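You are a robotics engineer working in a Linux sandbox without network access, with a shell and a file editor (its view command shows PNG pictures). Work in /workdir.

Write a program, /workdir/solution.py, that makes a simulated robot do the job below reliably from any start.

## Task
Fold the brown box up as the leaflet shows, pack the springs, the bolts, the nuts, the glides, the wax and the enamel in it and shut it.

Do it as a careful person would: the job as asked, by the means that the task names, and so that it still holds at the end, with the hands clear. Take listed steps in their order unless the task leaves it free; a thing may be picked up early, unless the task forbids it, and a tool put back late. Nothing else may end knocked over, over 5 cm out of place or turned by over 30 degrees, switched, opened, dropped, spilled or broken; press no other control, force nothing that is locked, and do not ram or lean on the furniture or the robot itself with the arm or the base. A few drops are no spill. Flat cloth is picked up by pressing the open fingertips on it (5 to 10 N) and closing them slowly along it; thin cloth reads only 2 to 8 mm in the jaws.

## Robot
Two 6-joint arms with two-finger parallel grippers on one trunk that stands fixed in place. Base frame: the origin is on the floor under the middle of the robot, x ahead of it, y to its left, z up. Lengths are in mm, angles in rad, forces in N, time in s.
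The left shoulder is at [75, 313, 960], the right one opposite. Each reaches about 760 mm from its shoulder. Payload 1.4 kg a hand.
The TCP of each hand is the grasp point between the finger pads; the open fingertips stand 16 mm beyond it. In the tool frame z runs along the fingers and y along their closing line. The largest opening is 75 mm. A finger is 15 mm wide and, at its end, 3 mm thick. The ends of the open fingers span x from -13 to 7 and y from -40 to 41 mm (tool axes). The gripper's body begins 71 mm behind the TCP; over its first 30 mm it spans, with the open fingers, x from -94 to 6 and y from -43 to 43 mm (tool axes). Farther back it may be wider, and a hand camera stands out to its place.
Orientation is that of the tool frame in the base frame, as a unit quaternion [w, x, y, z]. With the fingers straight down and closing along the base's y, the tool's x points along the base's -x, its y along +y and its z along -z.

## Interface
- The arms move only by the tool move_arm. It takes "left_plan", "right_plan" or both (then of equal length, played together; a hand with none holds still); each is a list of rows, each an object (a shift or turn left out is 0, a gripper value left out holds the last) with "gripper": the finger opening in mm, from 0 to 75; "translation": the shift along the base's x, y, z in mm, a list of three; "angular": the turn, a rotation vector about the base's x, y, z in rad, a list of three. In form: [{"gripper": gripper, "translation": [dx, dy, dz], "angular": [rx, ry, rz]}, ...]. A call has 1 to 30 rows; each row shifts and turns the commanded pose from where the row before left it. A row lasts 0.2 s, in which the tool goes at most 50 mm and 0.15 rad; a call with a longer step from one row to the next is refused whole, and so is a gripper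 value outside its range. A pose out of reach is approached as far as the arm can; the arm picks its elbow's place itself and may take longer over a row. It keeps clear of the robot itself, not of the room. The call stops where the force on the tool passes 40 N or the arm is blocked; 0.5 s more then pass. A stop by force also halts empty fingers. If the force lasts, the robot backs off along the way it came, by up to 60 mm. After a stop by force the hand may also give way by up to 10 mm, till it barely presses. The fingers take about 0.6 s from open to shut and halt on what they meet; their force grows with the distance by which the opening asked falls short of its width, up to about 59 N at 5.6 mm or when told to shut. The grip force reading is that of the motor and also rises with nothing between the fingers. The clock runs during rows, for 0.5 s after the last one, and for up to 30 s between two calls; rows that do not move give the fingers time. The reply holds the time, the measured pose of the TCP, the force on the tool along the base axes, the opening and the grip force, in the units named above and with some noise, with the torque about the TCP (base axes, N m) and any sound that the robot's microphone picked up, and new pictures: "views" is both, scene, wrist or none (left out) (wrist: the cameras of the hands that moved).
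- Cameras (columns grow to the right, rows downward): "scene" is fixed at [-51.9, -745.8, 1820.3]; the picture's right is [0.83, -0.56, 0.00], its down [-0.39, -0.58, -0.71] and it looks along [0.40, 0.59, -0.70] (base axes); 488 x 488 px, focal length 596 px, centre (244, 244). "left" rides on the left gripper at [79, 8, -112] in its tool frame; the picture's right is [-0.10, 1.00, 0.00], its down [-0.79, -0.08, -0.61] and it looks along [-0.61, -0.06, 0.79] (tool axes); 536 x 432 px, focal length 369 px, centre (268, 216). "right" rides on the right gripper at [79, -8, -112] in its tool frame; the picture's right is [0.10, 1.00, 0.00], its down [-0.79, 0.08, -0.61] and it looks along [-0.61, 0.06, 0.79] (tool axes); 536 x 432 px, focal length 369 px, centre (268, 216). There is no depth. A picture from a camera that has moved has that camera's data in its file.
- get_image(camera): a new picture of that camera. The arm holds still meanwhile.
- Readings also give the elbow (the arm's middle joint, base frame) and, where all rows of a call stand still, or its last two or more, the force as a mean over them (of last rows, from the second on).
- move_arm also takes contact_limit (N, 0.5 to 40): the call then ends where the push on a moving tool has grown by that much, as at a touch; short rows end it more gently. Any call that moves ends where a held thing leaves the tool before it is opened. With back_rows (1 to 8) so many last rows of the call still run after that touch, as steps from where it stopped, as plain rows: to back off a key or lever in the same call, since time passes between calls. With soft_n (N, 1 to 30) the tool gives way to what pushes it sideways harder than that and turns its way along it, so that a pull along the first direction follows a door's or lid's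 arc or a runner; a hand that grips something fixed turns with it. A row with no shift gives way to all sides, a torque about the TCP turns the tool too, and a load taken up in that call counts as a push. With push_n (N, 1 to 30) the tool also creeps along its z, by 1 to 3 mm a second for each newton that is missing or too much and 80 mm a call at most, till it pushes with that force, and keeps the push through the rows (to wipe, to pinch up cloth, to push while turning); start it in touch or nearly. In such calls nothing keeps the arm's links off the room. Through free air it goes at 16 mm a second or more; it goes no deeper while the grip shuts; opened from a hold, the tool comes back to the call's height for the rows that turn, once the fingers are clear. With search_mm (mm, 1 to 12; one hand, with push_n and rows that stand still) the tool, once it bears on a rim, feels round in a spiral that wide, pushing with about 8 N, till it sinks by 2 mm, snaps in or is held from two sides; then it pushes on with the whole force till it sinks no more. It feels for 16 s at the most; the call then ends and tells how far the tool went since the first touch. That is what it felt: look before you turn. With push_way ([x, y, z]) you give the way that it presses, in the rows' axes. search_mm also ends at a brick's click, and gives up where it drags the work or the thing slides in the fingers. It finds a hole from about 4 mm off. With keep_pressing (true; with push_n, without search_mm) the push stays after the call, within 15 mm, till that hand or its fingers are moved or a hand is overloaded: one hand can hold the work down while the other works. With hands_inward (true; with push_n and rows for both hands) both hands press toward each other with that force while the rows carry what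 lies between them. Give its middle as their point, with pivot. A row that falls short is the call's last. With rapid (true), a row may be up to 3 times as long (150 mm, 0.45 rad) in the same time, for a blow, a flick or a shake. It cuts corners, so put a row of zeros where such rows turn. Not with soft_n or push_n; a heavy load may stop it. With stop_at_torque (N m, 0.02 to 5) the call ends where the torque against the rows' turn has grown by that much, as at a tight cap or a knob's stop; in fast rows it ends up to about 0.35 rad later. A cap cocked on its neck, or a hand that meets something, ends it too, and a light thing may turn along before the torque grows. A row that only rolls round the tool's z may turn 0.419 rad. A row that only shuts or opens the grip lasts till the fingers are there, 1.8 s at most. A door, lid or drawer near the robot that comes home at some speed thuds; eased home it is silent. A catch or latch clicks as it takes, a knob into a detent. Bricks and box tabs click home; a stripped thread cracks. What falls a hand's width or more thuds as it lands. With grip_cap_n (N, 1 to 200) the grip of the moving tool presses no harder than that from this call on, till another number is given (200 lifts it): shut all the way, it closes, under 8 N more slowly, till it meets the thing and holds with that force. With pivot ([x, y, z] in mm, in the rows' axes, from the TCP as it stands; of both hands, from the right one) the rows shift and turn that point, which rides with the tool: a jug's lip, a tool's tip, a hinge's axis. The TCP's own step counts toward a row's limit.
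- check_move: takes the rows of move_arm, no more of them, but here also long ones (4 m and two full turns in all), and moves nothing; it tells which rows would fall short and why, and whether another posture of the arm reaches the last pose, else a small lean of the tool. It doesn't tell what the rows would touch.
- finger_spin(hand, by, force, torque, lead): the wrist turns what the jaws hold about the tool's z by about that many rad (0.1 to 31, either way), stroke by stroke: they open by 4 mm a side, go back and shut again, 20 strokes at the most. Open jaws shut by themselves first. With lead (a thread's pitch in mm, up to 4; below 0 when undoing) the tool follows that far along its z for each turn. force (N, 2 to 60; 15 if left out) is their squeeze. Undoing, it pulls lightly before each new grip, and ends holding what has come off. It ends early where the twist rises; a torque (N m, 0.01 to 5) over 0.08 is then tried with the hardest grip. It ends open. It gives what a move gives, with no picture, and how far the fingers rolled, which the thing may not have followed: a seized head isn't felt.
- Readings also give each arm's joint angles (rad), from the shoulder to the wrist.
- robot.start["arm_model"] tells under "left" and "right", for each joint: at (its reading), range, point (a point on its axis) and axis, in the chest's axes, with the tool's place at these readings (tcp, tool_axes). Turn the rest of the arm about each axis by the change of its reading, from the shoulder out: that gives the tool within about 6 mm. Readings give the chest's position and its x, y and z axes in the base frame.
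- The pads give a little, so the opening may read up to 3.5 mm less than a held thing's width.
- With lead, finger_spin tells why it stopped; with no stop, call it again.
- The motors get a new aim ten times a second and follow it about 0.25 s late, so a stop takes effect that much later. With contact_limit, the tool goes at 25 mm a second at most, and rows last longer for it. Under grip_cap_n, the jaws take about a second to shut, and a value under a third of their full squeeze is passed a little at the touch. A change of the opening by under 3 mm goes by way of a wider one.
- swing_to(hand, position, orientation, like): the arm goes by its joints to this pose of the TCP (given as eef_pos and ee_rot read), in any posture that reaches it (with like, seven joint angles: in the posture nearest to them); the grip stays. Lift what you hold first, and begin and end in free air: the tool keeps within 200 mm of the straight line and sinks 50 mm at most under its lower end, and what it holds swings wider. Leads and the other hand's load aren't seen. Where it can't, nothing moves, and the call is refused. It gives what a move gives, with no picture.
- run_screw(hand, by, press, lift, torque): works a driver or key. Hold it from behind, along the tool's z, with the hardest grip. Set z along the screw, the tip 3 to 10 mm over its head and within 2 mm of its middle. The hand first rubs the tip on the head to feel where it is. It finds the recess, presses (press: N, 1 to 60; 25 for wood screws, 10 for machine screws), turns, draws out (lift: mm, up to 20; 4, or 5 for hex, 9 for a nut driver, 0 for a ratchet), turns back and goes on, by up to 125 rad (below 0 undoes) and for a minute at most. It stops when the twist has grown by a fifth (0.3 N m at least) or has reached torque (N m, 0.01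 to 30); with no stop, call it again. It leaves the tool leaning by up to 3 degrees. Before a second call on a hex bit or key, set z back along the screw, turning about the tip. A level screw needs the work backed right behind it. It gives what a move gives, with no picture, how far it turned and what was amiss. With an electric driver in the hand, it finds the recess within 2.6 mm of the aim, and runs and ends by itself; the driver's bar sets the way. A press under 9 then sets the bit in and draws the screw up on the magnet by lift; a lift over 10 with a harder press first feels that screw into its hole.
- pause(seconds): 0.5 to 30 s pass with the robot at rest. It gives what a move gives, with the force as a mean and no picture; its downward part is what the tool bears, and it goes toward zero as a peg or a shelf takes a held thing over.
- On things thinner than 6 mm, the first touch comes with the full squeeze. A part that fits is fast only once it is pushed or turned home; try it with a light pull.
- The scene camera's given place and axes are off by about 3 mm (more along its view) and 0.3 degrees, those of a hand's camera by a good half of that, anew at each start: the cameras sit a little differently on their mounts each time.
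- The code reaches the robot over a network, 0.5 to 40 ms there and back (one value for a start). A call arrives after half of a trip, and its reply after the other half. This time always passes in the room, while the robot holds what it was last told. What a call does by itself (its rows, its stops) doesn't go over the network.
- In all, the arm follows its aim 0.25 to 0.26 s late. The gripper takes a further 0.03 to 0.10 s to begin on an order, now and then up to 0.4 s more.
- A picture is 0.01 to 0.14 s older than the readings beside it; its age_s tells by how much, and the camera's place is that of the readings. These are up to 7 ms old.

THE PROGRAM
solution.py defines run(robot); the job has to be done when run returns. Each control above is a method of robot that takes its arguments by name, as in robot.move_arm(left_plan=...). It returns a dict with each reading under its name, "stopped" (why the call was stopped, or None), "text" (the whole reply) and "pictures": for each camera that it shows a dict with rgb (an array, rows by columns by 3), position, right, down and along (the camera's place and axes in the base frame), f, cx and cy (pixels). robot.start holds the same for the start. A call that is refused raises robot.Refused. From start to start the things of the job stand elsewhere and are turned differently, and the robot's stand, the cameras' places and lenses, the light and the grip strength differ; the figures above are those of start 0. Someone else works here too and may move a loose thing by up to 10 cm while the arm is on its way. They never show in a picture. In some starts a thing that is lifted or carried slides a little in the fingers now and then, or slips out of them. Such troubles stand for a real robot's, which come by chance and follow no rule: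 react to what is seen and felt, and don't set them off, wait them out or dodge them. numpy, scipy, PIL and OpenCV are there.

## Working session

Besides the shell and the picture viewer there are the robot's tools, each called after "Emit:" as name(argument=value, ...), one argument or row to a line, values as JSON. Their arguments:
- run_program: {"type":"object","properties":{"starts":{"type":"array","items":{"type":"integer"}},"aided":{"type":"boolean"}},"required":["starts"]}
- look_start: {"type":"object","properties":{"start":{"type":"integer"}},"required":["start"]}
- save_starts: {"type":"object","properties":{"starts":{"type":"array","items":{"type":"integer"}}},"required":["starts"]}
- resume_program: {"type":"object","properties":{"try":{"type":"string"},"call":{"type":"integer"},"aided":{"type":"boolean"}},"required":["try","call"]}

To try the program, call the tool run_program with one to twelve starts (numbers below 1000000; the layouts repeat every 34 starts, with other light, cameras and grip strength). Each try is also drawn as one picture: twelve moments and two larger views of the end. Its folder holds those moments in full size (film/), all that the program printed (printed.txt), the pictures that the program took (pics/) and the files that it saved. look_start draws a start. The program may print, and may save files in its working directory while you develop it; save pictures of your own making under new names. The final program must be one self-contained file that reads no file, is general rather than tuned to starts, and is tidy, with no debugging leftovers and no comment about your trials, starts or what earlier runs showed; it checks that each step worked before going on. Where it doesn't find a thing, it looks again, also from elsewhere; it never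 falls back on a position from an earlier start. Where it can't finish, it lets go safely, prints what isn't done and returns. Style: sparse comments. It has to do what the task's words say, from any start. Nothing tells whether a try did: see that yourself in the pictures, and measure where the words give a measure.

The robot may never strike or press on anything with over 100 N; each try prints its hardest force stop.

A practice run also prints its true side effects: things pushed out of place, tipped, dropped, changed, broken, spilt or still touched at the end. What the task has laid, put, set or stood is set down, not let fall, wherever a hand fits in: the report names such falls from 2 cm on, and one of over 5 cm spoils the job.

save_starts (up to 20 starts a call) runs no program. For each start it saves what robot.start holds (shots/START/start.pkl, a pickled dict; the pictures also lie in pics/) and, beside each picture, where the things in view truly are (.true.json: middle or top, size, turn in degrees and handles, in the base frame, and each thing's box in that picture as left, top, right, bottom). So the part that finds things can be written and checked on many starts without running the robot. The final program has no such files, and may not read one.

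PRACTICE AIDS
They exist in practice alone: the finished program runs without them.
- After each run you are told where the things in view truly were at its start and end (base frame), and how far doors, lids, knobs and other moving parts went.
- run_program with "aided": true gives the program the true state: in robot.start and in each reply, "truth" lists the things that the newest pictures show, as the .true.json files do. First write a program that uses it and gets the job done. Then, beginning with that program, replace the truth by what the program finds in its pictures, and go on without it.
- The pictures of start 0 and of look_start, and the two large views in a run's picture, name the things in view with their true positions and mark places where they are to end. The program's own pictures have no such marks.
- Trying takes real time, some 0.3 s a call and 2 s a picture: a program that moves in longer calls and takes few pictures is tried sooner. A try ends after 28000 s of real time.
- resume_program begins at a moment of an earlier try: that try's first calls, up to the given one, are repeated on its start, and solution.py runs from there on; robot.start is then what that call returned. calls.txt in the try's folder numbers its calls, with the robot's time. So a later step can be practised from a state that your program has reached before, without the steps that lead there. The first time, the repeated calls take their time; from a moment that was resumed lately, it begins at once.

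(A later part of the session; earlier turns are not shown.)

```bash
cd /workdir/dev; cat eyes.py plan.py bench.py debug.py main.py harness.py
```

```text
# joint offsets, shift and turn of the arm's foot, shift and turn of the camera's mount (mm, degrees)
ARM_DOUBT = vec(.5, .7, .7, 3, 3, 3, 10, 10, 10, .2, 1, .8, 1.8, 1.8, 1.8, .2, .2, .2)
FLAT = dict.fromkeys(PARTS, 0.)


def camera_pose(picture):
    return vec(*picture['position']), np.array([picture[k] for k in ('right', 'down', 'along')]).T


class Shot:
    """A hand camera's newest picture, with the readings beside it."""

    def __init__(self, rig, s, loaded=False):
        self.side, self.picture, self.q, self.grip = s, rig.last['pictures'][s], rig.q(s), rig.last[s + '_grip_width']
        self.load, self.other = rig.strain(s) if loaded else 0, rig.balls(OTHER[s])
        (p, R), (c, C) = fk(s, self.q), camera_pose(self.picture)
        self.mount = R.T @ (c - p), R.T @ C

    def mounted(self, x):
        return self.mount[0] + x[12:15], turn(np.radians(x[15:])) @ self.mount[1]

    def camera(self, x):
        (p, R), (c, C) = true_pose(self.side, self.q, x, self.load), self.mounted(x)
        return p + R @ c, R @ C

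    def view(self, x, doubt=(.4, .12)):
        p, R = true_pose(self.side, self.q, x, self.load)
        finger = np.r_[FINGER + (1, -1, 1), FINGER + (1, 2, 1)] + (0, self.grip / 2, 0)
        solids = [part * (1, m, 1) for m in (1, -1) for part in (finger[finger[:, 2] > -20], finger[finger[:, 2] < 0])]
        solids.append(grid((-94, 7), (-52, 52), (-60, -90)))
        return View(self.picture, *self.camera(x), doubt, [self.other], [P @ R.T + p for P in solids])

    def tips(self, x):
        c, C = self.mounted(x)
        d = (grid((6,), (-1, 1), (16,)) * (1, self.grip / 2 + 1.9, 1) - c) @ C
        return vec(self.picture['cx'], self.picture['cy']) - .5 + self.picture['f'] * d[:, :2] / d[:, 2:]

    def match(self, x, o, F, sweep):
        """Finds from the flat blank where the camera truly was."""
        view = self.view(x)
        cover, self.points = fit_camera(view, o, F, FLAT, sweep)
        axes = np.kron(np.eye(2), F.T)
        self.found, self.scale = (view.c, view.R), np.linalg.solve(np.linalg.cholesky(2 * cover + np.diag(np.repeat((.3, .004), 3))), axes)

    def miss(self, x):
        c, R = self.camera(x)
        return self.scale @ np.r_[c - self.found[0], np.degrees(log(R @ self.found[1].T))]


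def calibrate(shots, o, F):
    """An arm's calibration from its pictures of the flat blank and of its own fingertips, and how many of them agree."""
    x = np.zeros(18)
    tips = np.array([[fingertip(shot.picture['rgb'], uv) - uv for uv in shot.tips(x)] for shot in shots])
    tips = np.ma.median(np.ma.masked_invalid(tips), 0).filled(np.nan) + shots[0].tips(x)

    def misses(x, used):
        return np.concatenate([shot.miss(x) for shot in used] + [x / ARM_DOUBT, np.nan_to_num(shots[0].tips(x) - tips).ravel() / .7])
    for sweep, loss, used in ((9, 'soft_l1', shots[:6]), (1.5, 'soft_l1', shots), (0, 'cauchy', shots)):
        for shot in used:
            shot.match(x, o, F, sweep)
        used = [shot for shot in used if shot.points > 25]
        x = least_squares(misses, x, args=(used,), loss=loss, f_scale=1.5, x_scale=ARM_DOUBT, max_nfev=20, ftol=1e-3).x
        print('  cal', sweep, [f'{shot.points:.0f}/{np.linalg.norm(shot.miss(x)):.1f}' for shot in used], x, (shots[0].tips(x) - tips).ravel())  #D
    return x, sum(np.linalg.norm(shot.miss(x)) < 6 for shot in used)


def find_blank(view):
    """The flat blank's origin and axes as a picture shows them, with the view's camera fitted to these; None if in doubt."""
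    given = copy(view)
    _, o, F = find_board(view)
    fit_camera(view, o, F, FLAT, 1.5)
    back, middle, front = given.on_level(view.project(grid((0,), (-300, 0, 200), (0,)) @ F.T + o)[0], BOARD_TOP)
    o, F = middle, rz(np.arctan2(*(front - back)[:2] * (-1, 1)))
    view.c, view.R = given.c, given.R
    points = fit_camera(view, o, F, FLAT, 1)[1]
    print('  blank', o, np.degrees(log(F)[2]), points, view.c - given.c)  #D
    return (o, F) if points > 60 else None


class Planner:
    """Rates hand poses by the room (mm) that they leave to joint limits, the robot's stand, the leaflet, the box and loose items."""

    def __init__(self, rig, board, items):
        self.rig, self.board, self.items = rig, board, [item.into(rig.o, rig.F) for item in items]

    def room(self, s, w, placed, skip=(), clear_of_tip=34):
        rig = self.rig
        q, tau, margin = rig.joints(s, w, 1)
        if margin < 0:
            return margin * 100 - 20, None
        aimed = q + tau / STIFF
        cloud = arm_balls(s, q, w.grip)
        if w.force.any():
            cloud = np.r_[cloud, arm_balls(s, aimed, w.grip)]
            margin = min(margin, ik(s, *fk(s, aimed))[1])
        stand = (np.hypot(np.maximum(cloud[:, 0] - 162, 0), np.maximum(cloud[:, 2] - 893, 0)) - cloud[:, 3]).min()
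        own = hand_cloud(w.grip)
        hand = own @ w.R.T + w.tcp()
        loose = min([item.gaps(hand).min() for item in self.items if np.linalg.norm(item.c - w.p) < 220], default=99)
        hand = hand[own[:, 2] < 16 - clear_of_tip]
        world = hand @ rig.F.T + rig.o - self.board
        leaflet = (200 + .3 * world[:, 2] - world[:, 0])[abs(world[:, 1]) < 260].min(initial=99)
        room = min(margin * 100, stand - 6, leaflet - 5, loose - 4, hand[:, 2].min() - 3, panel_gap(hand, placed, skip) - 2)
        return room, cloud

    def rate(self, s, path, **kw):
        """Least room along a list of (way, panel frames), and the points that the arm sweeps."""
        least, clouds = 15, []
        for w, placed in path:
            room, cloud = self.room(s, w, placed, **kw)
            least = min(least, room)
            if cloud is None or least < -5:
                return min(least, -6), None
            clouds.append(cloud)
        return least, np.concatenate(clouds)

    def best(self, options, **kw):
        """options: (cost, side, path, payload); gives the workable ones, best first, with room and swept points."""
        rated = []
        for cost, s, path, payload in sorted(options, key=lambda o: o[0]):
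            if len(rated) >= 24 and 15 - cost < sorted(r[0] for r in rated)[-24]:
                break
            room, cloud = self.rate(s, path, **kw)
            if cloud is not None:
                rated.append((room - cost, room, cost, s, cloud, payload))
        return sorted(rated, key=lambda r: -r[0])

    def holds(self, s, spots, shapes, force):
        """Ways of pressing a closed hand on one of the spots, clear of the box in all its shapes."""
        out = []
        for spot in spots:
            away = self.rig.F.T @ (self.rig.F @ spot + self.rig.o - (60, 300 * SIGN[s], 0))
            bearing = np.degrees(np.arctan2(away[1], away[0]))
            for tilt, off in [(0, 0)] + [(t, o) for t in (15, 28, 38, 47) for o in (-70, -35, 0, 35, 70)]:
                for roll in (-90, -45, 0, 45, 90):
                    R = swivel(np.cross(level(bearing + off), UP), tilt) @ aim(-UP, level(bearing + 180 + roll))
                    if R[2, 0] > .3:
                        continue
                    w = Way(spot, R, 0, (0, 0, -force), (-6 * np.clip(R[2, 0] * 8, -1, 1), 0, 16))
                    room, cloud = self.room(s, w, shapes[0], clear_of_tip=20)
                    if room > 0:
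                        hand = hand_cloud(0)
                        hand = hand[hand[:, 2] < -4] @ R.T + w.tcp()
                        room = min(room, 15, *[panel_gap(hand, placed) - 2 for placed in shapes])
                        out.append((room, tilt / 15, w, cloud))
        return out

    def pair(self, options, spots, shapes, force, **kw):
        """The best worker out of the options, with a way for the other hand to hold the blank meanwhile.

        spots(payload) lists (cost, place) for the holding hand."""
        best, known = (-1e9,), {}
        for score, room, cost, s, cloud, payload in self.best(options, **kw)[:24]:
            if score < best[0]:
                break
            for price, spot in spots(payload):
                key = (s, *spot)
                if score - price < best[0]:
                    continue
                if key not in known:
                    known[key] = self.holds(OTHER[s], [vec(*spot)], shapes, force)
                for space, lean, w, points in known[key]:
                    if min(room, space) - cost - price - lean > best[0]:
                        apart = (ball_gap(cloud, points) - 12) / 1.5
                        least = min(room, space, apart)
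                        best = max(best, (least - cost - price - lean - 20 * (least < 0), least, s, payload, w), key=lambda b: b[0])
        if len(best) == 1 or best[1] < -3:
            raise Trouble('no room for the hands')
        return best[1:]


# where each hand's camera looks at the flat blank (x, y), with the hand's roll and tilt
SURVEY = {'left': ((0, 110, 0, 0), (-30, 100, 80, 0), (20, 10, 45, 15), (-40, -20, 0, 30), (30, 130, -45, 10), (-10, 60, -90, 0), (0, 200, -60, 20), (-90, 280, 0, 0), (70, 290, 0, 0)),
          'right': ((0, -270, 0, 0), (-30, -250, -80, 0), (20, -120, -45, 15), (-40, -40, 0, 30), (30, -280, 45, 10), (-10, -170, 90, 0), (0, -370, 60, 20), (-90, -440, 0, 0), (70, -450, 0, 0))}


class Bench:
    """What is known of the box and the items, how the hands get about, and how they look."""

    def __init__(self, robot):
        self.rig = Rig(robot)
        self.rig.o = vec(0, 0, BOARD_TOP)
        self.board, self.scene = None, camera_pose(robot.start['pictures']['scene'])
        self.angle, self.latched = dict(FLAT), set()
        self.loose, self.packed = {}, {}

    def planner(self, without=None):
        return Planner(self.rig, self.board[0], [item for name, item in self.loose.items() if item and name != without])

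    def shape(self, **changes):
        return frames({**self.angle, **changes})

    def bearing(self, s, spot):
        away = self.rig.F.T @ (self.rig.F @ spot + self.rig.o - (60, 300 * SIGN[s], 0))
        return np.degrees(np.arctan2(away[1], away[0]))

    def rest_way(self, s, back=0):
        p = self.rig.F.T @ (vec(300 - back, (500 + back) * SIGN[s], 930 + back) - self.rig.o)
        return Way(p, self.rig.F.T @ DOWN)

    def parked(self, s):
        return np.linalg.norm(self.rig.here(s).p - self.rest_way(s).p) < 25

    def park(self, s):
        if not self.parked(s):
            self.travel(s, self.rest_way(s))

    def aside(self, s, w):
        """The same pose, moved toward the arm's own side of the table."""
        rig = self.rig
        p = rig.F @ w.p + rig.o - (60, 300 * SIGN[s], 0)
        shift = SIGN[s] * np.clip(-SIGN[s] * p[1] - 40, 0, 150)
        yaw = np.arctan2(p[1] + shift, p[0]) - np.arctan2(p[1], p[0])
        return w.but(p=w.p + rig.F[1] * shift, R=rz(yaw) @ w.R)

    def travel(self, s, w, height=100, **kw):
        """Up, across (by the arm's own side if the other arm is in the way) and on to a pose above w."""
        rig = self.rig
        now = rig.here(s)
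        start = now.by(UP * max(0, height - now.p[2]))
        end = w.slack().but(p=w.tcp() + w.R @ TIP, at=TIP)
        end = end.by(UP * max(0, height - end.p[2]))
        for a, b in ((start, end), (self.aside(s, start), self.aside(s, end))):
            q0, q1 = rig.joints(s, a)[0], rig.joints(s, b)[0]
            n = int(abs(q1 - q0).max() / .25) + 1
            ways = [start, a]
            for k in range(1, n):
                p, R = fk(s, q0 + (q1 - q0) * k / n)
                p = rig.F.T @ (p + R @ TIP - rig.o)
                ways.append(Way((*p[:2], a.p[2] + (b.p[2] - a.p[2]) * k / n), rig.F.T @ R, w.grip))
            ways += [b, end]
            gaps = [ball_gap(arm_balls(s, rig.joints(s, v, 1)[0]), rig.balls(OTHER[s])) for v in ways]
            if min(gaps) > min(gaps[0], gaps[-1], 60) - 2:
                break
        return rig.go({s: [v for v, u in zip(ways, ways[1:] + [None]) if v is not u]}, **kw)

    def scene_view(self):
        return View(self.rig.last['pictures']['scene'], *self.scene, (1, .05), [self.rig.balls(s) for s in SIGN])

    def look_at(self, s, spot, roll=0, tilt=0, distance=270):
        """Takes a hand's camera to where it sees a spot, as near to the given roll and tilt as it can, for a picture."""
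        bearing, placed = self.bearing(s, spot), self.shape()
        options = []
        for lean in (-20, 0, 10, 20, 30, 40):
            for more in (0, -30, 30, -60, 60, -90, 90):
                R = swivel(np.cross(level(bearing), UP), lean) @ aim(-UP, level(bearing + 180 + roll + more))
                w = Way(spot, R, 75, at=(79 - .36 * distance, 0, .93 * distance - 112))
                w = Way(w.tcp() + R @ TIP, R, 75)
                w = w.by(UP * max(0, 100 - w.p[2]))
                options.append((abs(lean - tilt) / 8 + abs(more) / 20, s, [(w, placed)], w))
        for *_, w in self.planner().best(options)[:1]:
            self.park(OTHER[s])
            if self.travel(s, w, rest=4, views='wrist'):
                return Shot(self.rig, s)

    def survey(self):
        """Finds the blank, calibrates the cameras and the arms on it, and finds the items."""
        rig, found = self.rig, None
        for back in (0, 60, 120):
            for s in SIGN:
                self.travel(s, self.rest_way(s, back).but(grip=75))
            rig.snap(SIGN, 'scene')
            views = [self.scene_view()]
            found = find_blank(views[0])
            if found:
                break
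        else:
            raise Trouble('the blank is not to be seen')
        self.board = rig.o, rig.F = found
        self.scene = views[0].c, views[0].R
        for s in SIGN:
            for shift in (0, 25, -25):
                shots = [self.look_at(s, vec(x + shift, y - abs(shift) * SIGN[s], 0), roll, tilt) for x, y, roll, tilt in SURVEY[s]]
                shots = [shot for shot in shots if shot]
                x, agree = calibrate(shots, *found)
                if agree >= 6:
                    break
            else:
                raise Trouble(f'the {s} camera does not make out the blank')
            rig.cal[s] = x
            views += [shot.view(x) for shot in shots[-4:]]
            self.park(s)
        self.loose = {name: find_item(name, views, self.board) for name in ITEMS}

    def look(self, s, loose={}):
        """Updates the box's place and crease angles from the cameras, trusting that of hand s most."""
        rig = self.rig
        hands = [s] + [OTHER[s]] * (not self.parked(OTHER[s]))
        rig.snap(hands, 'both')
        views = [Shot(rig, hand, hand != s).view(rig.cal[hand], (.4, .12) if hand == s else (1.5, .4)) for hand in hands] + [self.scene_view()]
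        free = [name for name, deg in self.angle.items() if abs(deg) > 5 and name not in self.latched]
        for stray in (7, 20):
            seen = Sighting(views, rig.o, rig.F, self.angle, loose, free, stray)
            if seen.points > 40:
                rig.o, rig.F, self.angle = seen.o, seen.F, seen.angle
                report(self, seen, loose)  #D
                return
        raise Trouble('the box is not to be made out')


TN = {'near': 'right side', 'far': 'left side', 'front': 'front wall', 'top': 'wall top', 'inner': 'inner wall', 'back': 'back wall', 'lid': 'lid', 'flap': 'lid flap',
      'near wing': 'right lid wing', 'far wing': 'left lid wing', **{f'{a} {e} ear': f'{b} {e} ear' for a, b in (('near', 'right'), ('far', 'left')) for e in ('front', 'back')}}
DEV = {'o': None, 'was': {}}


def true_box(job):
    b = job.rig.robot.truth.get('brown box')
    return b and (vec(*b['centre'][:2], 751), rz(np.radians(b['yaw'] + 180)))


def report(job, seen, loose):
    r = job.rig.robot
    if not r.truth:
        print(r.n, f'look {seen.points:.0f}', job.rig.o[:2], {k: f'{seen.angle[k]:.0f} s{seen.support[k]:.0f}' for k in loose})
        return
    O, F = true_box(job)
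    T = {k: r.truth[n]['now'] for k, n in TN.items() if n in r.truth}
    moved, err = O - DEV['O'], (job.rig.o - job.board[0]) - (O - DEV['O'])
    print(r.n, f'look {seen.points:.0f} moved', moved[:2], 'err', err[:2], f'{np.degrees(log(job.rig.F @ job.board[1].T @ DEV["F"] @ F.T)[2]):.1f} tilt {r.truth["brown box"]["tilt"]}',
          {k: f'{seen.angle[k]:.0f}/{T.get(k)} s{seen.support[k]:.0f}' for k in loose},
          'OFF', {k: f'{seen.angle[k]:.0f}/{v}' for k, v in T.items() if k not in loose and abs(seen.angle[k] - v) > 4},
          'NEW', {k: v for k, v in T.items() if k not in loose and abs(v - DEV['was'].get(k, 0)) > 3})
    DEV['was'].update({k: v for k, v in T.items() if k in loose or abs(v - DEV['was'].get(k, 0)) > 3})


def report_item(job, name, item, label=''):
    r = job.rig.robot
    t = r.truth.get(name)
    if item is None or not t or 'O' not in DEV:
        print(r.n, label, name, item and item.c, t and t['centre'])
        return
    own = item.into(*job.board)
    c = DEV['F'].T @ (vec(*t['centre']) - DEV['O'])
    yaw = (np.degrees(np.arctan2(own.R[1, 0], own.R[0, 0]) + log(DEV['F'])[2]) - t['yaw'] + 90) % 180 - 90
    print(r.n, label, name, 'true', c, 'err', own.c - c, f'yaw {yaw * (not is_round(name)):.0f} tilt {item.tilt():.0f}/{t["tilt"]}')


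def begin(job):
    if job.rig.robot.truth:
        DEV['O'], DEV['F'] = true_box(job)


def run(robot):
    job = Bench(robot)
    begin(job)
    job.survey()
    for name, item in job.loose.items():
        report_item(job, name, item)
    job.look('right')
    for name, item in job.loose.items():
        if item:
            s = 'left' if item.into(*job.board).c[1] > -100 else 'right'
            shot = job.look_at(s, item.into(job.rig.o, job.rig.F).c, distance=220)
            if shot:
                report_item(job, name, find_item(name, [shot.view(job.rig.cal[s])], job.board), 'close')


import pickle as _pk


class _Logged:
    def __init__(self, robot):
        self._r = robot
        self.start = robot.start
        self.Refused = robot.Refused
        self._f = open('log.pkl', 'wb')
        self.n = 0
        self.truth = {}
        if STATE: self.n, self.truth = STATE['n'], STATE['truth']
        self._note('start', {}, robot.start)

    def _note(self, name, kw, out):
        o = dict(out)
        o['pictures'] = {c: {**{k: v for k, v in p.items() if k != 'rgb'}, 'png': cv2.imencode('.png', p['rgb'])[1]}
                         for c, p in out.get('pictures', {}).items()}
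        self.last_truth = out.get('truth', []) or []
        for t in self.last_truth:
            self.truth[t['name'].replace('brown box ', '')] = t
        _pk.dump((self.n, name, kw, o), self._f)
        self._f.flush()
        for k in out:
            if 'sound' in k or 'heard' in k: print('   HEARD', self.n, k, out[k])

    def mark(self, label, **data):
        _pk.dump((self.n, 'mark', dict(label=label, **data), {}), self._f)
        self._f.flush()

    def __getattr__(self, name):
        fn = getattr(self._r, name)

        def call(**kw):
            out = fn(**kw)
            self.n += 1
            self._note(name, kw, out)
            return out
        return call


def checkpoint(rig, label):
    rig.robot.mark(label, state=dict(n=rig.robot.n, truth=rig.robot.truth, label=label, rig={k: v for k, v in rig.__dict__.items() if k not in ('robot', 'last', 'goal')}))
    print('== checkpoint', label, rig.robot.n)


def stages(rig, *steps):
    names = [f.__name__ for f in steps]
    if STATE: rig.__dict__.update(STATE['rig'])
    for f in steps[names.index(STATE['label']) + 1 if STATE else 0:]:
        f(rig)
        checkpoint(rig, f.__name__)


_run = run


def run(robot):
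    np.set_printoptions(precision=1, suppress=True, linewidth=200)
    _run(_Logged(robot))
```

```bash
cd /workdir/dev; cat lib.py tools.py v.py mock.py d3.py build.sh mkstate.py; cat t20.py; cat t19.py
```

```text
from tools import *
import time
for f in ('kin','cals','rig3','box','see','items','eyes'): exec(compile(open(f'/workdir/dev/{f}.py').read(),f+'.py','exec'))
TN={'near': 'right side', 'far': 'left side', 'front': 'front wall', 'top': 'wall top', 'inner': 'inner wall', 'back': 'back wall', 'lid': 'lid', 'flap': 'lid flap',
         'near wing': 'right lid wing', 'far wing': 'left lid wing', **{f'{a} {e} ear': f'{b} {e} ear' for a, b in (('near', 'right'), ('far', 'left')) for e in ('front', 'back')}}
def campose(p): return vec(*p['position']),np.array([p['right'],p['down'],p['along']]).T
def handcam(s,o,x):
    q=np.delete(o[s+'_joint angles'],2);c0,C0=campose(o['pictures'][s])
    p0,R0=fk(s,q);p,R=true_pose(s,q,x)
    return p+R@(R0.T@(c0-p0)+x[12:15]),R@turn(np.radians(x[15:]))@R0.T@C0
def looks(run):
    T={};ang={n:0. for n in PARTS}
    for n,name,kw,o in load(run):
        if name=='mark':
            yield n,kw['label'],None,None,None,None;continue
        for t in o.get('truth',[]) or []: T[t['name'].replace('brown box ','')]=t
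        if o.get('pictures'):
            for k,v in TN.items():
                if v in T: ang[k]=T[v]['now']
            b=T['brown box']
            yield n,None,o,vec(*b['centre'][:2],751),rz(np.radians(b['yaw']+180)),dict(ang)
def draw(e,z=2):
    im=cv2.resize(e.view.rgb,None,fx=z,fy=z,interpolation=cv2.INTER_CUBIC)
    d,w=e.peaks(3)
    for (u,v),ww,c,k in zip((e.uv+.5)*z-.5,w/e.weight,e.clear,EDGE_KIND[e.index]):
        if c: cv2.circle(im,(int(round(u)),int(round(v))),1,[(0,255,0),(0,120,255),(255,0,255)][k] if ww>.3 else (255,0,0),-1)
    return im
import json
def shot(k):
    T={}
    for f in glob.glob(f'/workdir/shots/{k}/pics/*.true.json'):
        for t in json.load(open(f))['things']: T[t['name']]=t
    b=T['brown box']
    return pickle.load(open(f'/workdir/shots/{k}/start.pkl','rb')),T,vec(*b['centre'][:2],751),rz(np.radians(b['yaw']+180))
def arms(o): return [arm_balls(s,np.delete(o[s+'_joint angles'],2),o[s+'_grip_width']) for s in SIGN]
FLAT={n:0. for n in PARTS}

class Fake:
    def __init__(s,o): s.start=o
def rigat(o): return Rig(Fake(o))
import sys,pickle,glob,cv2,numpy as np
sys.path.insert(0,'/workdir/dev')
np.set_printoptions(precision=1,suppress=True,linewidth=200)
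def rundir(r):
    r=str(r)
    return sorted(glob.glob(f'/workdir/runs/{r}*'))[-1] if not r.startswith('/') else r
def load(r):
    d=rundir(r) if not glob.glob(f'/workdir/runs/{r}') else f'/workdir/runs/{r}'
    f=open(d+'/log.pkl','rb');out=[]
    while True:
        try: n,name,kw,o=pickle.load(f)
        except EOFError: break
        for p in o.get('pictures',{}).values(): p['rgb']=cv2.imdecode(p.pop('png'),1)
        out.append((n,name,kw,o))
    return out
def sheet(ims,cols=3,scale=1.,out='/workdir/pics/m.png',labels=None):
    ims=[cv2.resize(i,None,fx=scale,fy=scale,interpolation=cv2.INTER_AREA if scale<1 else cv2.INTER_CUBIC) for i in ims]
    h=max(i.shape[0] for i in ims);w=max(i.shape[1] for i in ims)
    W=np.zeros((h*((len(ims)+cols-1)//cols),w*cols,3),np.uint8)
    for k,i in enumerate(ims):
        if i.ndim==2: i=np.dstack([i]*3)
        i=np.ascontiguousarray(i)
        if labels: cv2.putText(i,str(labels[k]),(3,14),0,.5,(255,255,0),1,cv2.LINE_AA)
        W[(k//cols)*h:(k//cols)*h+i.shape[0],(k%cols)*w:(k%cols)*w+i.shape[1]]=i
    cv2.imwrite(out,W[...,::-1])
from tools import *
run,cam,cols,scale=sys.argv[1],sys.argv[2],int(sys.argv[3]),float(sys.argv[4])
L=load(run);want=[int(a) for a in sys.argv[5:]]
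S=[(f'{n}{c[0]}',p['rgb']) for n,_,_,o in L[1:] for c,p in o.get('pictures',{}).items() if c[0] in cam and (not want or n in want)]
print([l for l,_ in S]);sheet([i for _,i in S],cols,scale,labels=[l for l,_ in S])
import sys,time,pickle
exec(open('/workdir/solution.py').read())
np.set_printoptions(precision=1,suppress=True,linewidth=200)
class Mock:
    class Refused(Exception): pass
    def __init__(self,start):
        self.start={k:v for k,v in start.items()};self.n=0;self.t=0;self.truth={}
        self.pose={s:(vec(*start[s+'_eef_pos']),quat(start[s+'_ee_rot'])) for s in SIGN};self.grip={s:start[s+'_grip_width'] for s in SIGN}
        self.trail=[]
    def reply(self):
        self.n+=1;o={'stopped':None,'time':self.t,'pictures':{},'text':''}
        for s in SIGN:
            p,R=self.pose[s];q,m=ik(s,p,R)
            if m<0: print('   MOCK out of reach',s,p,round(m,2))
            o.update({s+'_eef_pos':p.tolist(),s+'_ee_rot':np.roll(Rot.from_matrix(R).as_quat(),1).tolist(),s+'_joint angles':np.insert(q,2,0).tolist(),s+'_grip_width':self.grip[s],s+'_contact_force':[0,0,0],s+'_finger_force':0})
        return o
    def move_arm(self,left_plan=None,right_plan=None,**kw):
        for s,plan in (('left',left_plan),('right',right_plan)):
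            for r in plan or []:
                p,R=self.pose[s];d=vec(*r.get('translation',(0,0,0)));a=vec(*r.get('angular',(0,0,0)))
                assert np.linalg.norm(d)<=50 and np.linalg.norm(a)<=.15 and len(plan)<=30 and 0<=r.get('gripper',0)<=75,(r,len(plan))
                self.pose[s]=p+d,turn(a)@R;self.grip[s]=r.get('gripper',self.grip[s])
                q,m=ik(s,*self.pose[s])
                if m<0: print('   MOCK row out of reach',s,self.pose[s][0],round(m,2))
                self.trail.append((self.n,s,*self.pose[s],self.grip[s]))
        if left_plan and right_plan: assert len(left_plan)==len(right_plan)
        self.t+=.2*len(left_plan or right_plan)+.5
        return self.reply()
    def pause(self,seconds): self.t+=seconds;return self.reply()
    def swing_to(self,hand,position,orientation,like=None): self.pose[hand]=vec(*position),quat(orientation);return self.reply()
    def mark(self,*a,**k): pass
exec(open('mock.py').read())
k=int(sys.argv[1])
S=pickle.load(open(f'/workdir/shots/{k}/start.pkl','rb'))
r=Mock(S);rep=r.reply
r.reply=lambda:{**rep(),'pictures':S['pictures']}
calibrate=lambda shots,o,F:(np.zeros(18),9)
find_item=lambda *a:None
job=Bench(r);t=time.time()
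la=Bench.look_at
def look_at(self,s,spot,*a,**kw):
    sh=la(self,s,spot,*a,**kw);w=self.rig.here(s);print(s,spot,a,'tip',w.p,'z',w.R[:,2]*57,'x',w.R[:,0],np.degrees(self.rig.q(s)),round(r.t));return sh
Bench.look_at=look_at
job.survey();print(r.n,r.t,time.time()-t)
#!/bin/bash
cd /workdir/dev; cat "$@" > ../solution.py; python3 -m py_compile ../solution.py
from tools import *
import base64
if len(sys.argv)<3: open('state.py','w').write('\nSTATE = None\n')
else:
    st=[kw['state'] for n,name,kw,o in load(sys.argv[1]) if name=='mark' and kw['label']==sys.argv[2]][-1]
    open('state.py','w').write(f'\nimport pickle, base64\nSTATE = pickle.loads(base64.b64decode({base64.b64encode(pickle.dumps(st))!r}))\n');print('resume',rundir(sys.argv[1]),st['n'])
from lib import *
np.set_printoptions(precision=1)
for k in range(20):
    S,T,O,F=shot(k);p=S['pictures']['scene']
    o,G=find_blank(View(p,*campose(p),(3,.3),arms(S)));print(k,o-O,np.degrees(log(G@F.T)[2]).round(2))
for st in (1,11):
    L=[x for x in load(f'004_start{st}') if x[3].get('pictures')];T={t['name']:t for t in L[0][3]['truth']};b=T['brown box'];O,F=vec(*b['centre'][:2],751),rz(np.radians(b['yaw']+180))
    for s in SIGN:
        sh=[Shot(rigat(o),s) for n,_,_,o in L[2:] if s in o['pictures']]
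        for part in (sh[:9],sh[9:18]):
            t=time.time();x,n=calibrate(part,O,F);print(st,s,n,time.time()-t)
            X=vec(*CALS[st][s]);e=[]
            for a in sh:
                (p,R),(p1,R1)=true_pose(s,a.q,x),true_pose(s,a.q,X);e.append(p+R@TIP-p1-R1@TIP)
            print('    tip diff',np.mean(e,0),np.std(e,0))
from lib import *
D=[]
for k in range(20):
    S,T,O,F=shot(k)
    for s in SIGN:
        p=S['pictures'][s];v=View(p,*campose(p),(3,.3))
        P,R=vec(*S[s+'_eef_pos']),quat(S[s+'_ee_rot']);g=S[s+'_grip_width']
        uv=[v.project(P+R@vec(6,m*(g/2+1.5),16))[0] for m in (-1,1)]
        D.append(np.concatenate([fingertip(v,u)-u for u in uv]));print(k,s,D[-1])
D=np.array(D);print(np.nanmean(D,0),np.nanstd(D,0),np.nanmean(D[::2],0),np.nanmean(D[1::2],0),np.nanstd(D[:,1]-D[:,3]),np.nanstd(D[:,0]-D[:,2]),np.nanmean(D[:,0]-D[:,2]));print(p['right'],p['position'],S['left_joint angles'],S['left_ee_rot'])
```

```bash
cd /workdir/dev; cat steps.py | head -250
```

```text
def lowest_corner(R):
    return -6 * np.clip(R[2, 0] * 8, -1, 1)


class Job:
    def __init__(self, robot):
        self.robot = robot
        self.rig = Rig(robot)
        self.angle = {name: 0. for name in PARTS}
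        self.board = vec(0, 0, 0)

    @property
    def planner(self):
        return Planner(self.rig, self.board)

    def shape(self, **changes):
        return frames({**self.angle, **changes})

    def rest_way(self, s):
        p = self.rig.F.T @ (vec(300, 500 * SIGN[s], 930) - self.rig.o)
        return Way(p, self.rig.F.T @ DOWN)

    def aside(self, s, w):
        """The same pose, moved toward the arm's own side of the table."""
        rig = self.rig
        p = rig.F @ w.p + rig.o - (60, 300 * SIGN[s], 0)
        shift = SIGN[s] * np.clip(-SIGN[s] * p[1] - 40, 0, 150)
        yaw = np.arctan2(p[1] + shift, p[0]) - np.arctan2(p[1], p[0])
        return w.but(p=w.p + rig.F[1] * shift, R=rz(yaw) @ w.R)

    def travel(self, s, w, height=100, **kw):
        """Up, out to the arm's own side, across, and in again to a pose above w."""
        rig = self.rig
        now = rig.here(s)
        start = now.by(UP * max(0, height - now.p[2]))
        end = w.slack().but(p=w.tcp() + w.R @ TIP, at=TIP)
        end = end.by(UP * max(0, height - end.p[2]))
        ways = [start]
        for _ in range(2):
            a, b = (self.aside(s, start), self.aside(s, end)) if _ else (start, end)
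            q0, q1 = rig.joints(s, a)[0], rig.joints(s, b)[0]
            n = int(abs(q1 - q0).max() / .25) + 1
            ways = [start, a]
            for k in range(1, n):
                p, R = fk(s, q0 + (q1 - q0) * k / n)
                p = rig.F.T @ (p + R @ TIP - rig.o)
                ways.append(Way((*p[:2], a.p[2] + (b.p[2] - a.p[2]) * k / n), rig.F.T @ R, w.grip))
            ways += [b, end]
            other = arm_balls(OTHER[s], rig.q(OTHER[s]))
            gaps = [ball_gap(arm_balls(s, rig.joints(s, v, 1)[0]), other) for v in ways]
            if min(gaps) > min(gaps[0], gaps[-1], 60) - 2:
                break
        return rig.go({s: [v for v, u in zip(ways, ways[1:] + [None]) if v is not u]}, **kw)

    def park(self, s):
        if np.linalg.norm(self.rig.here(s).p - self.rest_way(s).p) > 25:
            self.travel(s, self.rest_way(s))

    def hold(self, s, w):
        self.park(OTHER[s])
        self.travel(s, w, grip_cap_n=10)
        self.rig.reach(s, w.slack().by(UP * 8), tol=2, step=25)
        self.rig.go({s: [w.slack(), w]}, step=6, rot=.04, rest=2)

    def unhold(self, s, w):
        self.park(OTHER[s])
        self.rig.go({s: [w.slack(), w.slack().by(UP * 15)]}, step=8, rot=.05)

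    def lean_on(self, s, ways, held, **kw):
        """Moves the working hand while the holding hand takes up half of its sideways push."""
        hands = {s: ways, OTHER[s]: [held.but(force=held.force - w.force * (.5, .5, 0)) for w in ways]}
        for _ in range(6):
            if self.rig.go(hands, **{'step': 6, 'rot': .05, **kw}):
                return
            if not self.rig.slipped:
                break
            hands = {side: path[-1:] for side, path in hands.items()}
        raise Trouble('stopped')

    def trace(self, s, way, marks, held, cap=8, bear=8):
        """Follows a path against the card, adding the sideways push that it takes and riding up over what bears too hard."""
        rig, extra, lift = self.rig, vec(0, 0, 0), 0
        for a, b in zip(marks, marks[1:]):
            ways = [way(k).by(UP * lift) for k in np.linspace(a, b, 3)[1:]]
            self.lean_on(s, [w.but(force=w.force + extra) for w in ways], held, step=4, rest=1)
            w = ways[-1]
            if b % 2 == 0 or b > 12: rig.show(f'{b:.0f} extra {extra} lift {lift:.1f}', s)
            lag = (w.p - rig.here(s, w.at, True).p) * (1, 1, 0)
            if np.linalg.norm(lag) > 22:
                raise Trouble('the card does not give')
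            total = w.force + extra + .15 * lag
            extra = total * min(1, cap / np.hypot(*total[:2]).clip(.1)) ** vec(1, 1, 0) - w.force
            lift = max(0, lift + (-rig.push(s, w.at)[2] - bear) / 3)
        return w.but(force=w.force + extra)

    def flap_options(self, name, make, marks, shape_at, places, tilts):
        """Closed-finger poses along a flap's crease: make(place, R, tilt) gives the way for each fold angle."""
        u = crease(self.angle, name)[1]
        axis = np.cross(u, UP)
        shapes = {deg: shape_at(deg) for deg in marks}
        for s in SIGN:
            for place in places:
                for facing in (1, -1):
                    for lean in (0, -12, 12, -24, 24):
                        for tilt in tilts:
                            way = make(place, swivel(u, lean) @ aim(-UP, axis * facing), tilt)
                            yield abs(lean) / 6 + abs(tilt - tilts[0]) / 3 + abs(place) / 40, s, [(way(deg), shapes[deg]) for deg in marks] + [(way(marks[0], 0).by(UP * 100), shapes[marks[0]])], (place, way)

    def hold_spots(self, name, depths):
        H, u, _ = crease(self.angle, name)
        axis = np.cross(u, UP)

        def spots(payload):
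            for depth in depths:
                for across in (0, -30, 30, -60, 60):
                    if abs(across - payload[0]) <= 45:
                        yield abs(across - payload[0]) / 8, tuple(np.round(H - u * depth + axis * across + UP * 1.5, 1))
        return spots

    def pressed_to(self, s, name):
        """The angle to which the closed hand, where it now is, holds a flap."""
        H, u, n = crease(self.angle, name)
        w = self.rig.here(s, loaded=True)
        P = np.r_[SKIN, SKIN * (1, -1, 1)] @ w.R.T + w.tcp() - H
        r = np.hypot(P @ u, P @ n)
        return np.degrees(np.arctan2(P @ n, P @ u) + 1.5 / r)[r < span(name) + 1].max(initial=0)

    def raise_edge(self, name, depths, top=32, force=8, enough=9):
        """Lifts a flat flap by its cut edge. The finger leans ahead of the card, or the edge would slip off its tip."""
        H, u, _ = crease(self.angle, name)
        axis, L = np.cross(u, UP), span(name)
        ahead = -5
        if name == 'front':
            L, ahead = 109.5, 2

        def make(place, R0, tilt):
            def way(deg, f=force, down=0, bite=2.5):
                edge = H + axis * place + swivel(axis, deg) @ (L * u + 1.5 * UP)
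                at = (lowest_corner(R0), -np.sign(R0[:, 1] @ u) * (2.5 + .21 * bite), 16 - bite)
                return Way(edge, swivel(axis, max(tilt, deg + ahead)) @ R0, 0, -u * f - UP * down, at)
            return way

        def shape_at(deg):
            return self.shape(**{name: deg})
        options = self.flap_options(name, make, (0, top), shape_at, (0, -25, 25) if name == 'front' else (0, -30, 30, -60, 60), (6, 12, 18, 24))
        room, s, (place, way), held = self.planner.pair(options, self.hold_spots(name, depths), [shape_at(0)], 20, skip=[name, 'top', 'inner'])
        print('raise', name, s, f'room {room:.1f} place', place, 'z', way(0).R[:, 2] * 57, 'x', way(0).R[:, 0], 'hold', held.p, held.R[:, 2] * 57, held.R[:, 0])
        rig = self.rig
        self.hold(OTHER[s], held)
        self.travel(s, way(0).by(u * 7), grip_cap_n=10)
        self.look(s)
        for _ in range(4):
            Q, t = self.shape()['inner' if name == 'front' else name]
            bite = min(9, (Q @ (H + L * u + 1.5 * UP) + t)[2] - .5)
            start = np.degrees(np.arcsin((bite - 2.5) / L))
            rig.reach(s, way(start, 0, 0, bite).by(u * 7 + UP * 6), step=20); rig.show('pre', s)
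            self.lean_on(s, [way(start, 0, down, bite).by(u * 6) for down in (0, 3)], held, step=3, rest=2)
            self.lean_on(s, [way(start, force + 1, 3, bite)], held, rest=3); rig.show('push', s)
            for a, deg in zip(np.linspace(start, top, 4), np.linspace(start, top, 4)[1:]):
                self.lean_on(s, [way(k, force, 0, bite) for k in ((a + deg) / 2, deg)], held, step=3, rot=.03, rest=2); rig.show(f'{deg:.0f}', s)
                if (rig.here(s, rig.goal[s].at, True).p - way(deg).p) @ u < -12:
                    self.lean_on(s, [way(deg, 0).by(UP * 15), way(deg, 0).by(UP * 15 + u * 14)], held)
                    break
            else:
                rig.wait(8)
                back = [way(deg * k, f * force, 0, bite) for k, f in ((.8, .6), (.6, .3), (.45, 0))]
                self.lean_on(s, back + [back[-1].by(u * 12), back[-1].by(u * 14 + UP * 25)], held, step=5, rot=.04)
            self.look(s)
            if self.angle[name] > enough:
                break
        self.unhold(OTHER[s], held)

    def fold_over(self, name, depths, final=153):
        """Pushes a raised flap up and over, far enough for it to spring back to upright."""
        H, u, _ = crease(self.angle, name)
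        axis, L, start = np.cross(u, UP), span(name), self.angle[name]
        bite = min(15, L * np.sin(np.radians(start)) - 1.5)

        def make(place, R0, tilt):
            x, face = lowest_corner(R0), -np.sign(R0[:, 1] @ u)
            flat = 102 + tilt

            def way(deg, f=1):
                Q, R = swivel(axis, deg), swivel(axis, tilt) @ R0
                force = f * np.interp(deg, (70, 100, 150), (5, 3.5, 3)) * (Q @ UP if deg > 90 else -u)
                if deg > flat:
                    return Way(H + axis * place + Q @ ((L - np.interp(deg - flat, (5, 30), (bite, 15))) * u - 1.5 * UP), R, 0, force, (x, face * 3, 16))
                return Way(H + axis * place + Q @ (L * u - 1.5 * UP), R, 0, force, (x, face * (3 + .21 * bite), 16 - bite))
            return way

        def shape_at(deg):
            return self.shape(**{name: deg})
        options = self.flap_options(name, make, (start, 90, final), shape_at, (0, -30, 30, -60, 60), (0, 8, 16, 24))
        room, s, (place, way), held = self.planner.pair(options, self.hold_spots(name, depths), [shape_at(90), shape_at(final)], 18, skip=[name])
        print('over', name, s, f'room {room:.1f} place', place, 'z', way(0).R[:, 2] * 57, 'x', way(0).R[:, 0], 'hold', held.p, held.R[:, 2] * 57, held.R[:, 0])
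        rig = self.rig
        self.hold(OTHER[s], held)
        self.travel(s, way(start).by(u * 9), grip_cap_n=10)
        self.look(s)
        rig.reach(s, way(start, 0).by(u * 9 + UP), step=20, tol=1.5); rig.show('pre', s)
        self.lean_on(s, [way(start, 0), way(start)], held, rest=1)
        now, extra, dwell = start, vec(0, 0, 0), [8, 4, 2, 1]
        for _ in range(28):
            deg = min(final, now + 13)
            ways = [way(k) for k in ((now + deg) / 2, deg)]
            self.lean_on(s, [w.but(force=w.force + extra) for w in ways], held, step=4, rest=1)
            if self.pressed_to(s, name) > final - 3:
                rig.wait(dwell.pop())
            w, now = ways[-1], max(start, self.pressed_to(s, name))
            rig.show(f'{deg:.0f} now {now:.0f} extra {extra}', s)
            if not dwell:
                break
            total = w.force + extra + (w.p - rig.here(s, w.at, True).p) * (.15, .15, 1.5 * (now > 115))
            extra = np.r_[total[:2] * min(1, 10 / np.hypot(*total[:2])), np.clip(total[2], -15, 3)] - w.force
        rig.show(f'dwelt {self.pressed_to(s, name):.1f}', s)
        self.look(s)
        self.lean_on(s, [way(deg, (deg - 90) / 90) for deg in np.linspace(final - 8, 90, 5)] + [way(90, 0).by(u * 14), way(90, 0).by(u * 14 + UP * 40)], held, step=10)
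        self.look(s)
        self.unhold(OTHER[s], held)

    def fold_ear(self, name, final=142):
        side, hinge, u, _ = PARTS[name]
        m, n, start = np.sign(hinge[0]), u[1], self.angle[name]
        shapes = {}

        def shape_at(deg):
            if deg not in shapes:
                shapes[deg] = self.shape(**{name: deg})
            return shapes[deg]

        def options():
            for s in SIGN:
                for yaw in range(0, 360, 30):
                    for tilt, toward in [(0, 0)] + [(t, b) for t in (15, 30) for b in (45, 90, 135, 180)]:
                        lead = level(toward) * (-m, -n, 0)
                        R = swivel(np.cross(lead, UP), tilt) @ aim(-UP, level(yaw))

                        def way(deg, f=1, R=R):
                            spot = m * np.interp(deg, (90, final), (130, 113)), hinge[1] + n * 49
                            return touching(shape_at(deg), name, spot, R, f * (deg - start) / 100)
                        path = [(way(deg), shape_at(deg)) for deg in (final, 90, start)]
                        high = (2 * path[0][0].p[2] + path[1][0].p[2]) / 3 - 18
                        yield high / 4 + tilt / 20, s, path, way
        spots = [(0, (x, -n * y, 3)) for x in (0, -m * 40) for y in (0, 40)]
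        room, s, way, held = self.planner.pair(options(), lambda _: spots, [shape_at(90), shape_at(final)], 18, skip=[name], clear_of_tip=0)
        print('ear', name, s, f'room {room:.1f} z', way(0).R[:, 2] * 57, 'x', way(0).R[:, 0], 'contact', way(90).p[2], way(final).p[2], 'hold', held.p, held.R[:, 2] * 57, held.R[:, 0])
        rig = self.rig
        self.hold(OTHER[s], held)
```

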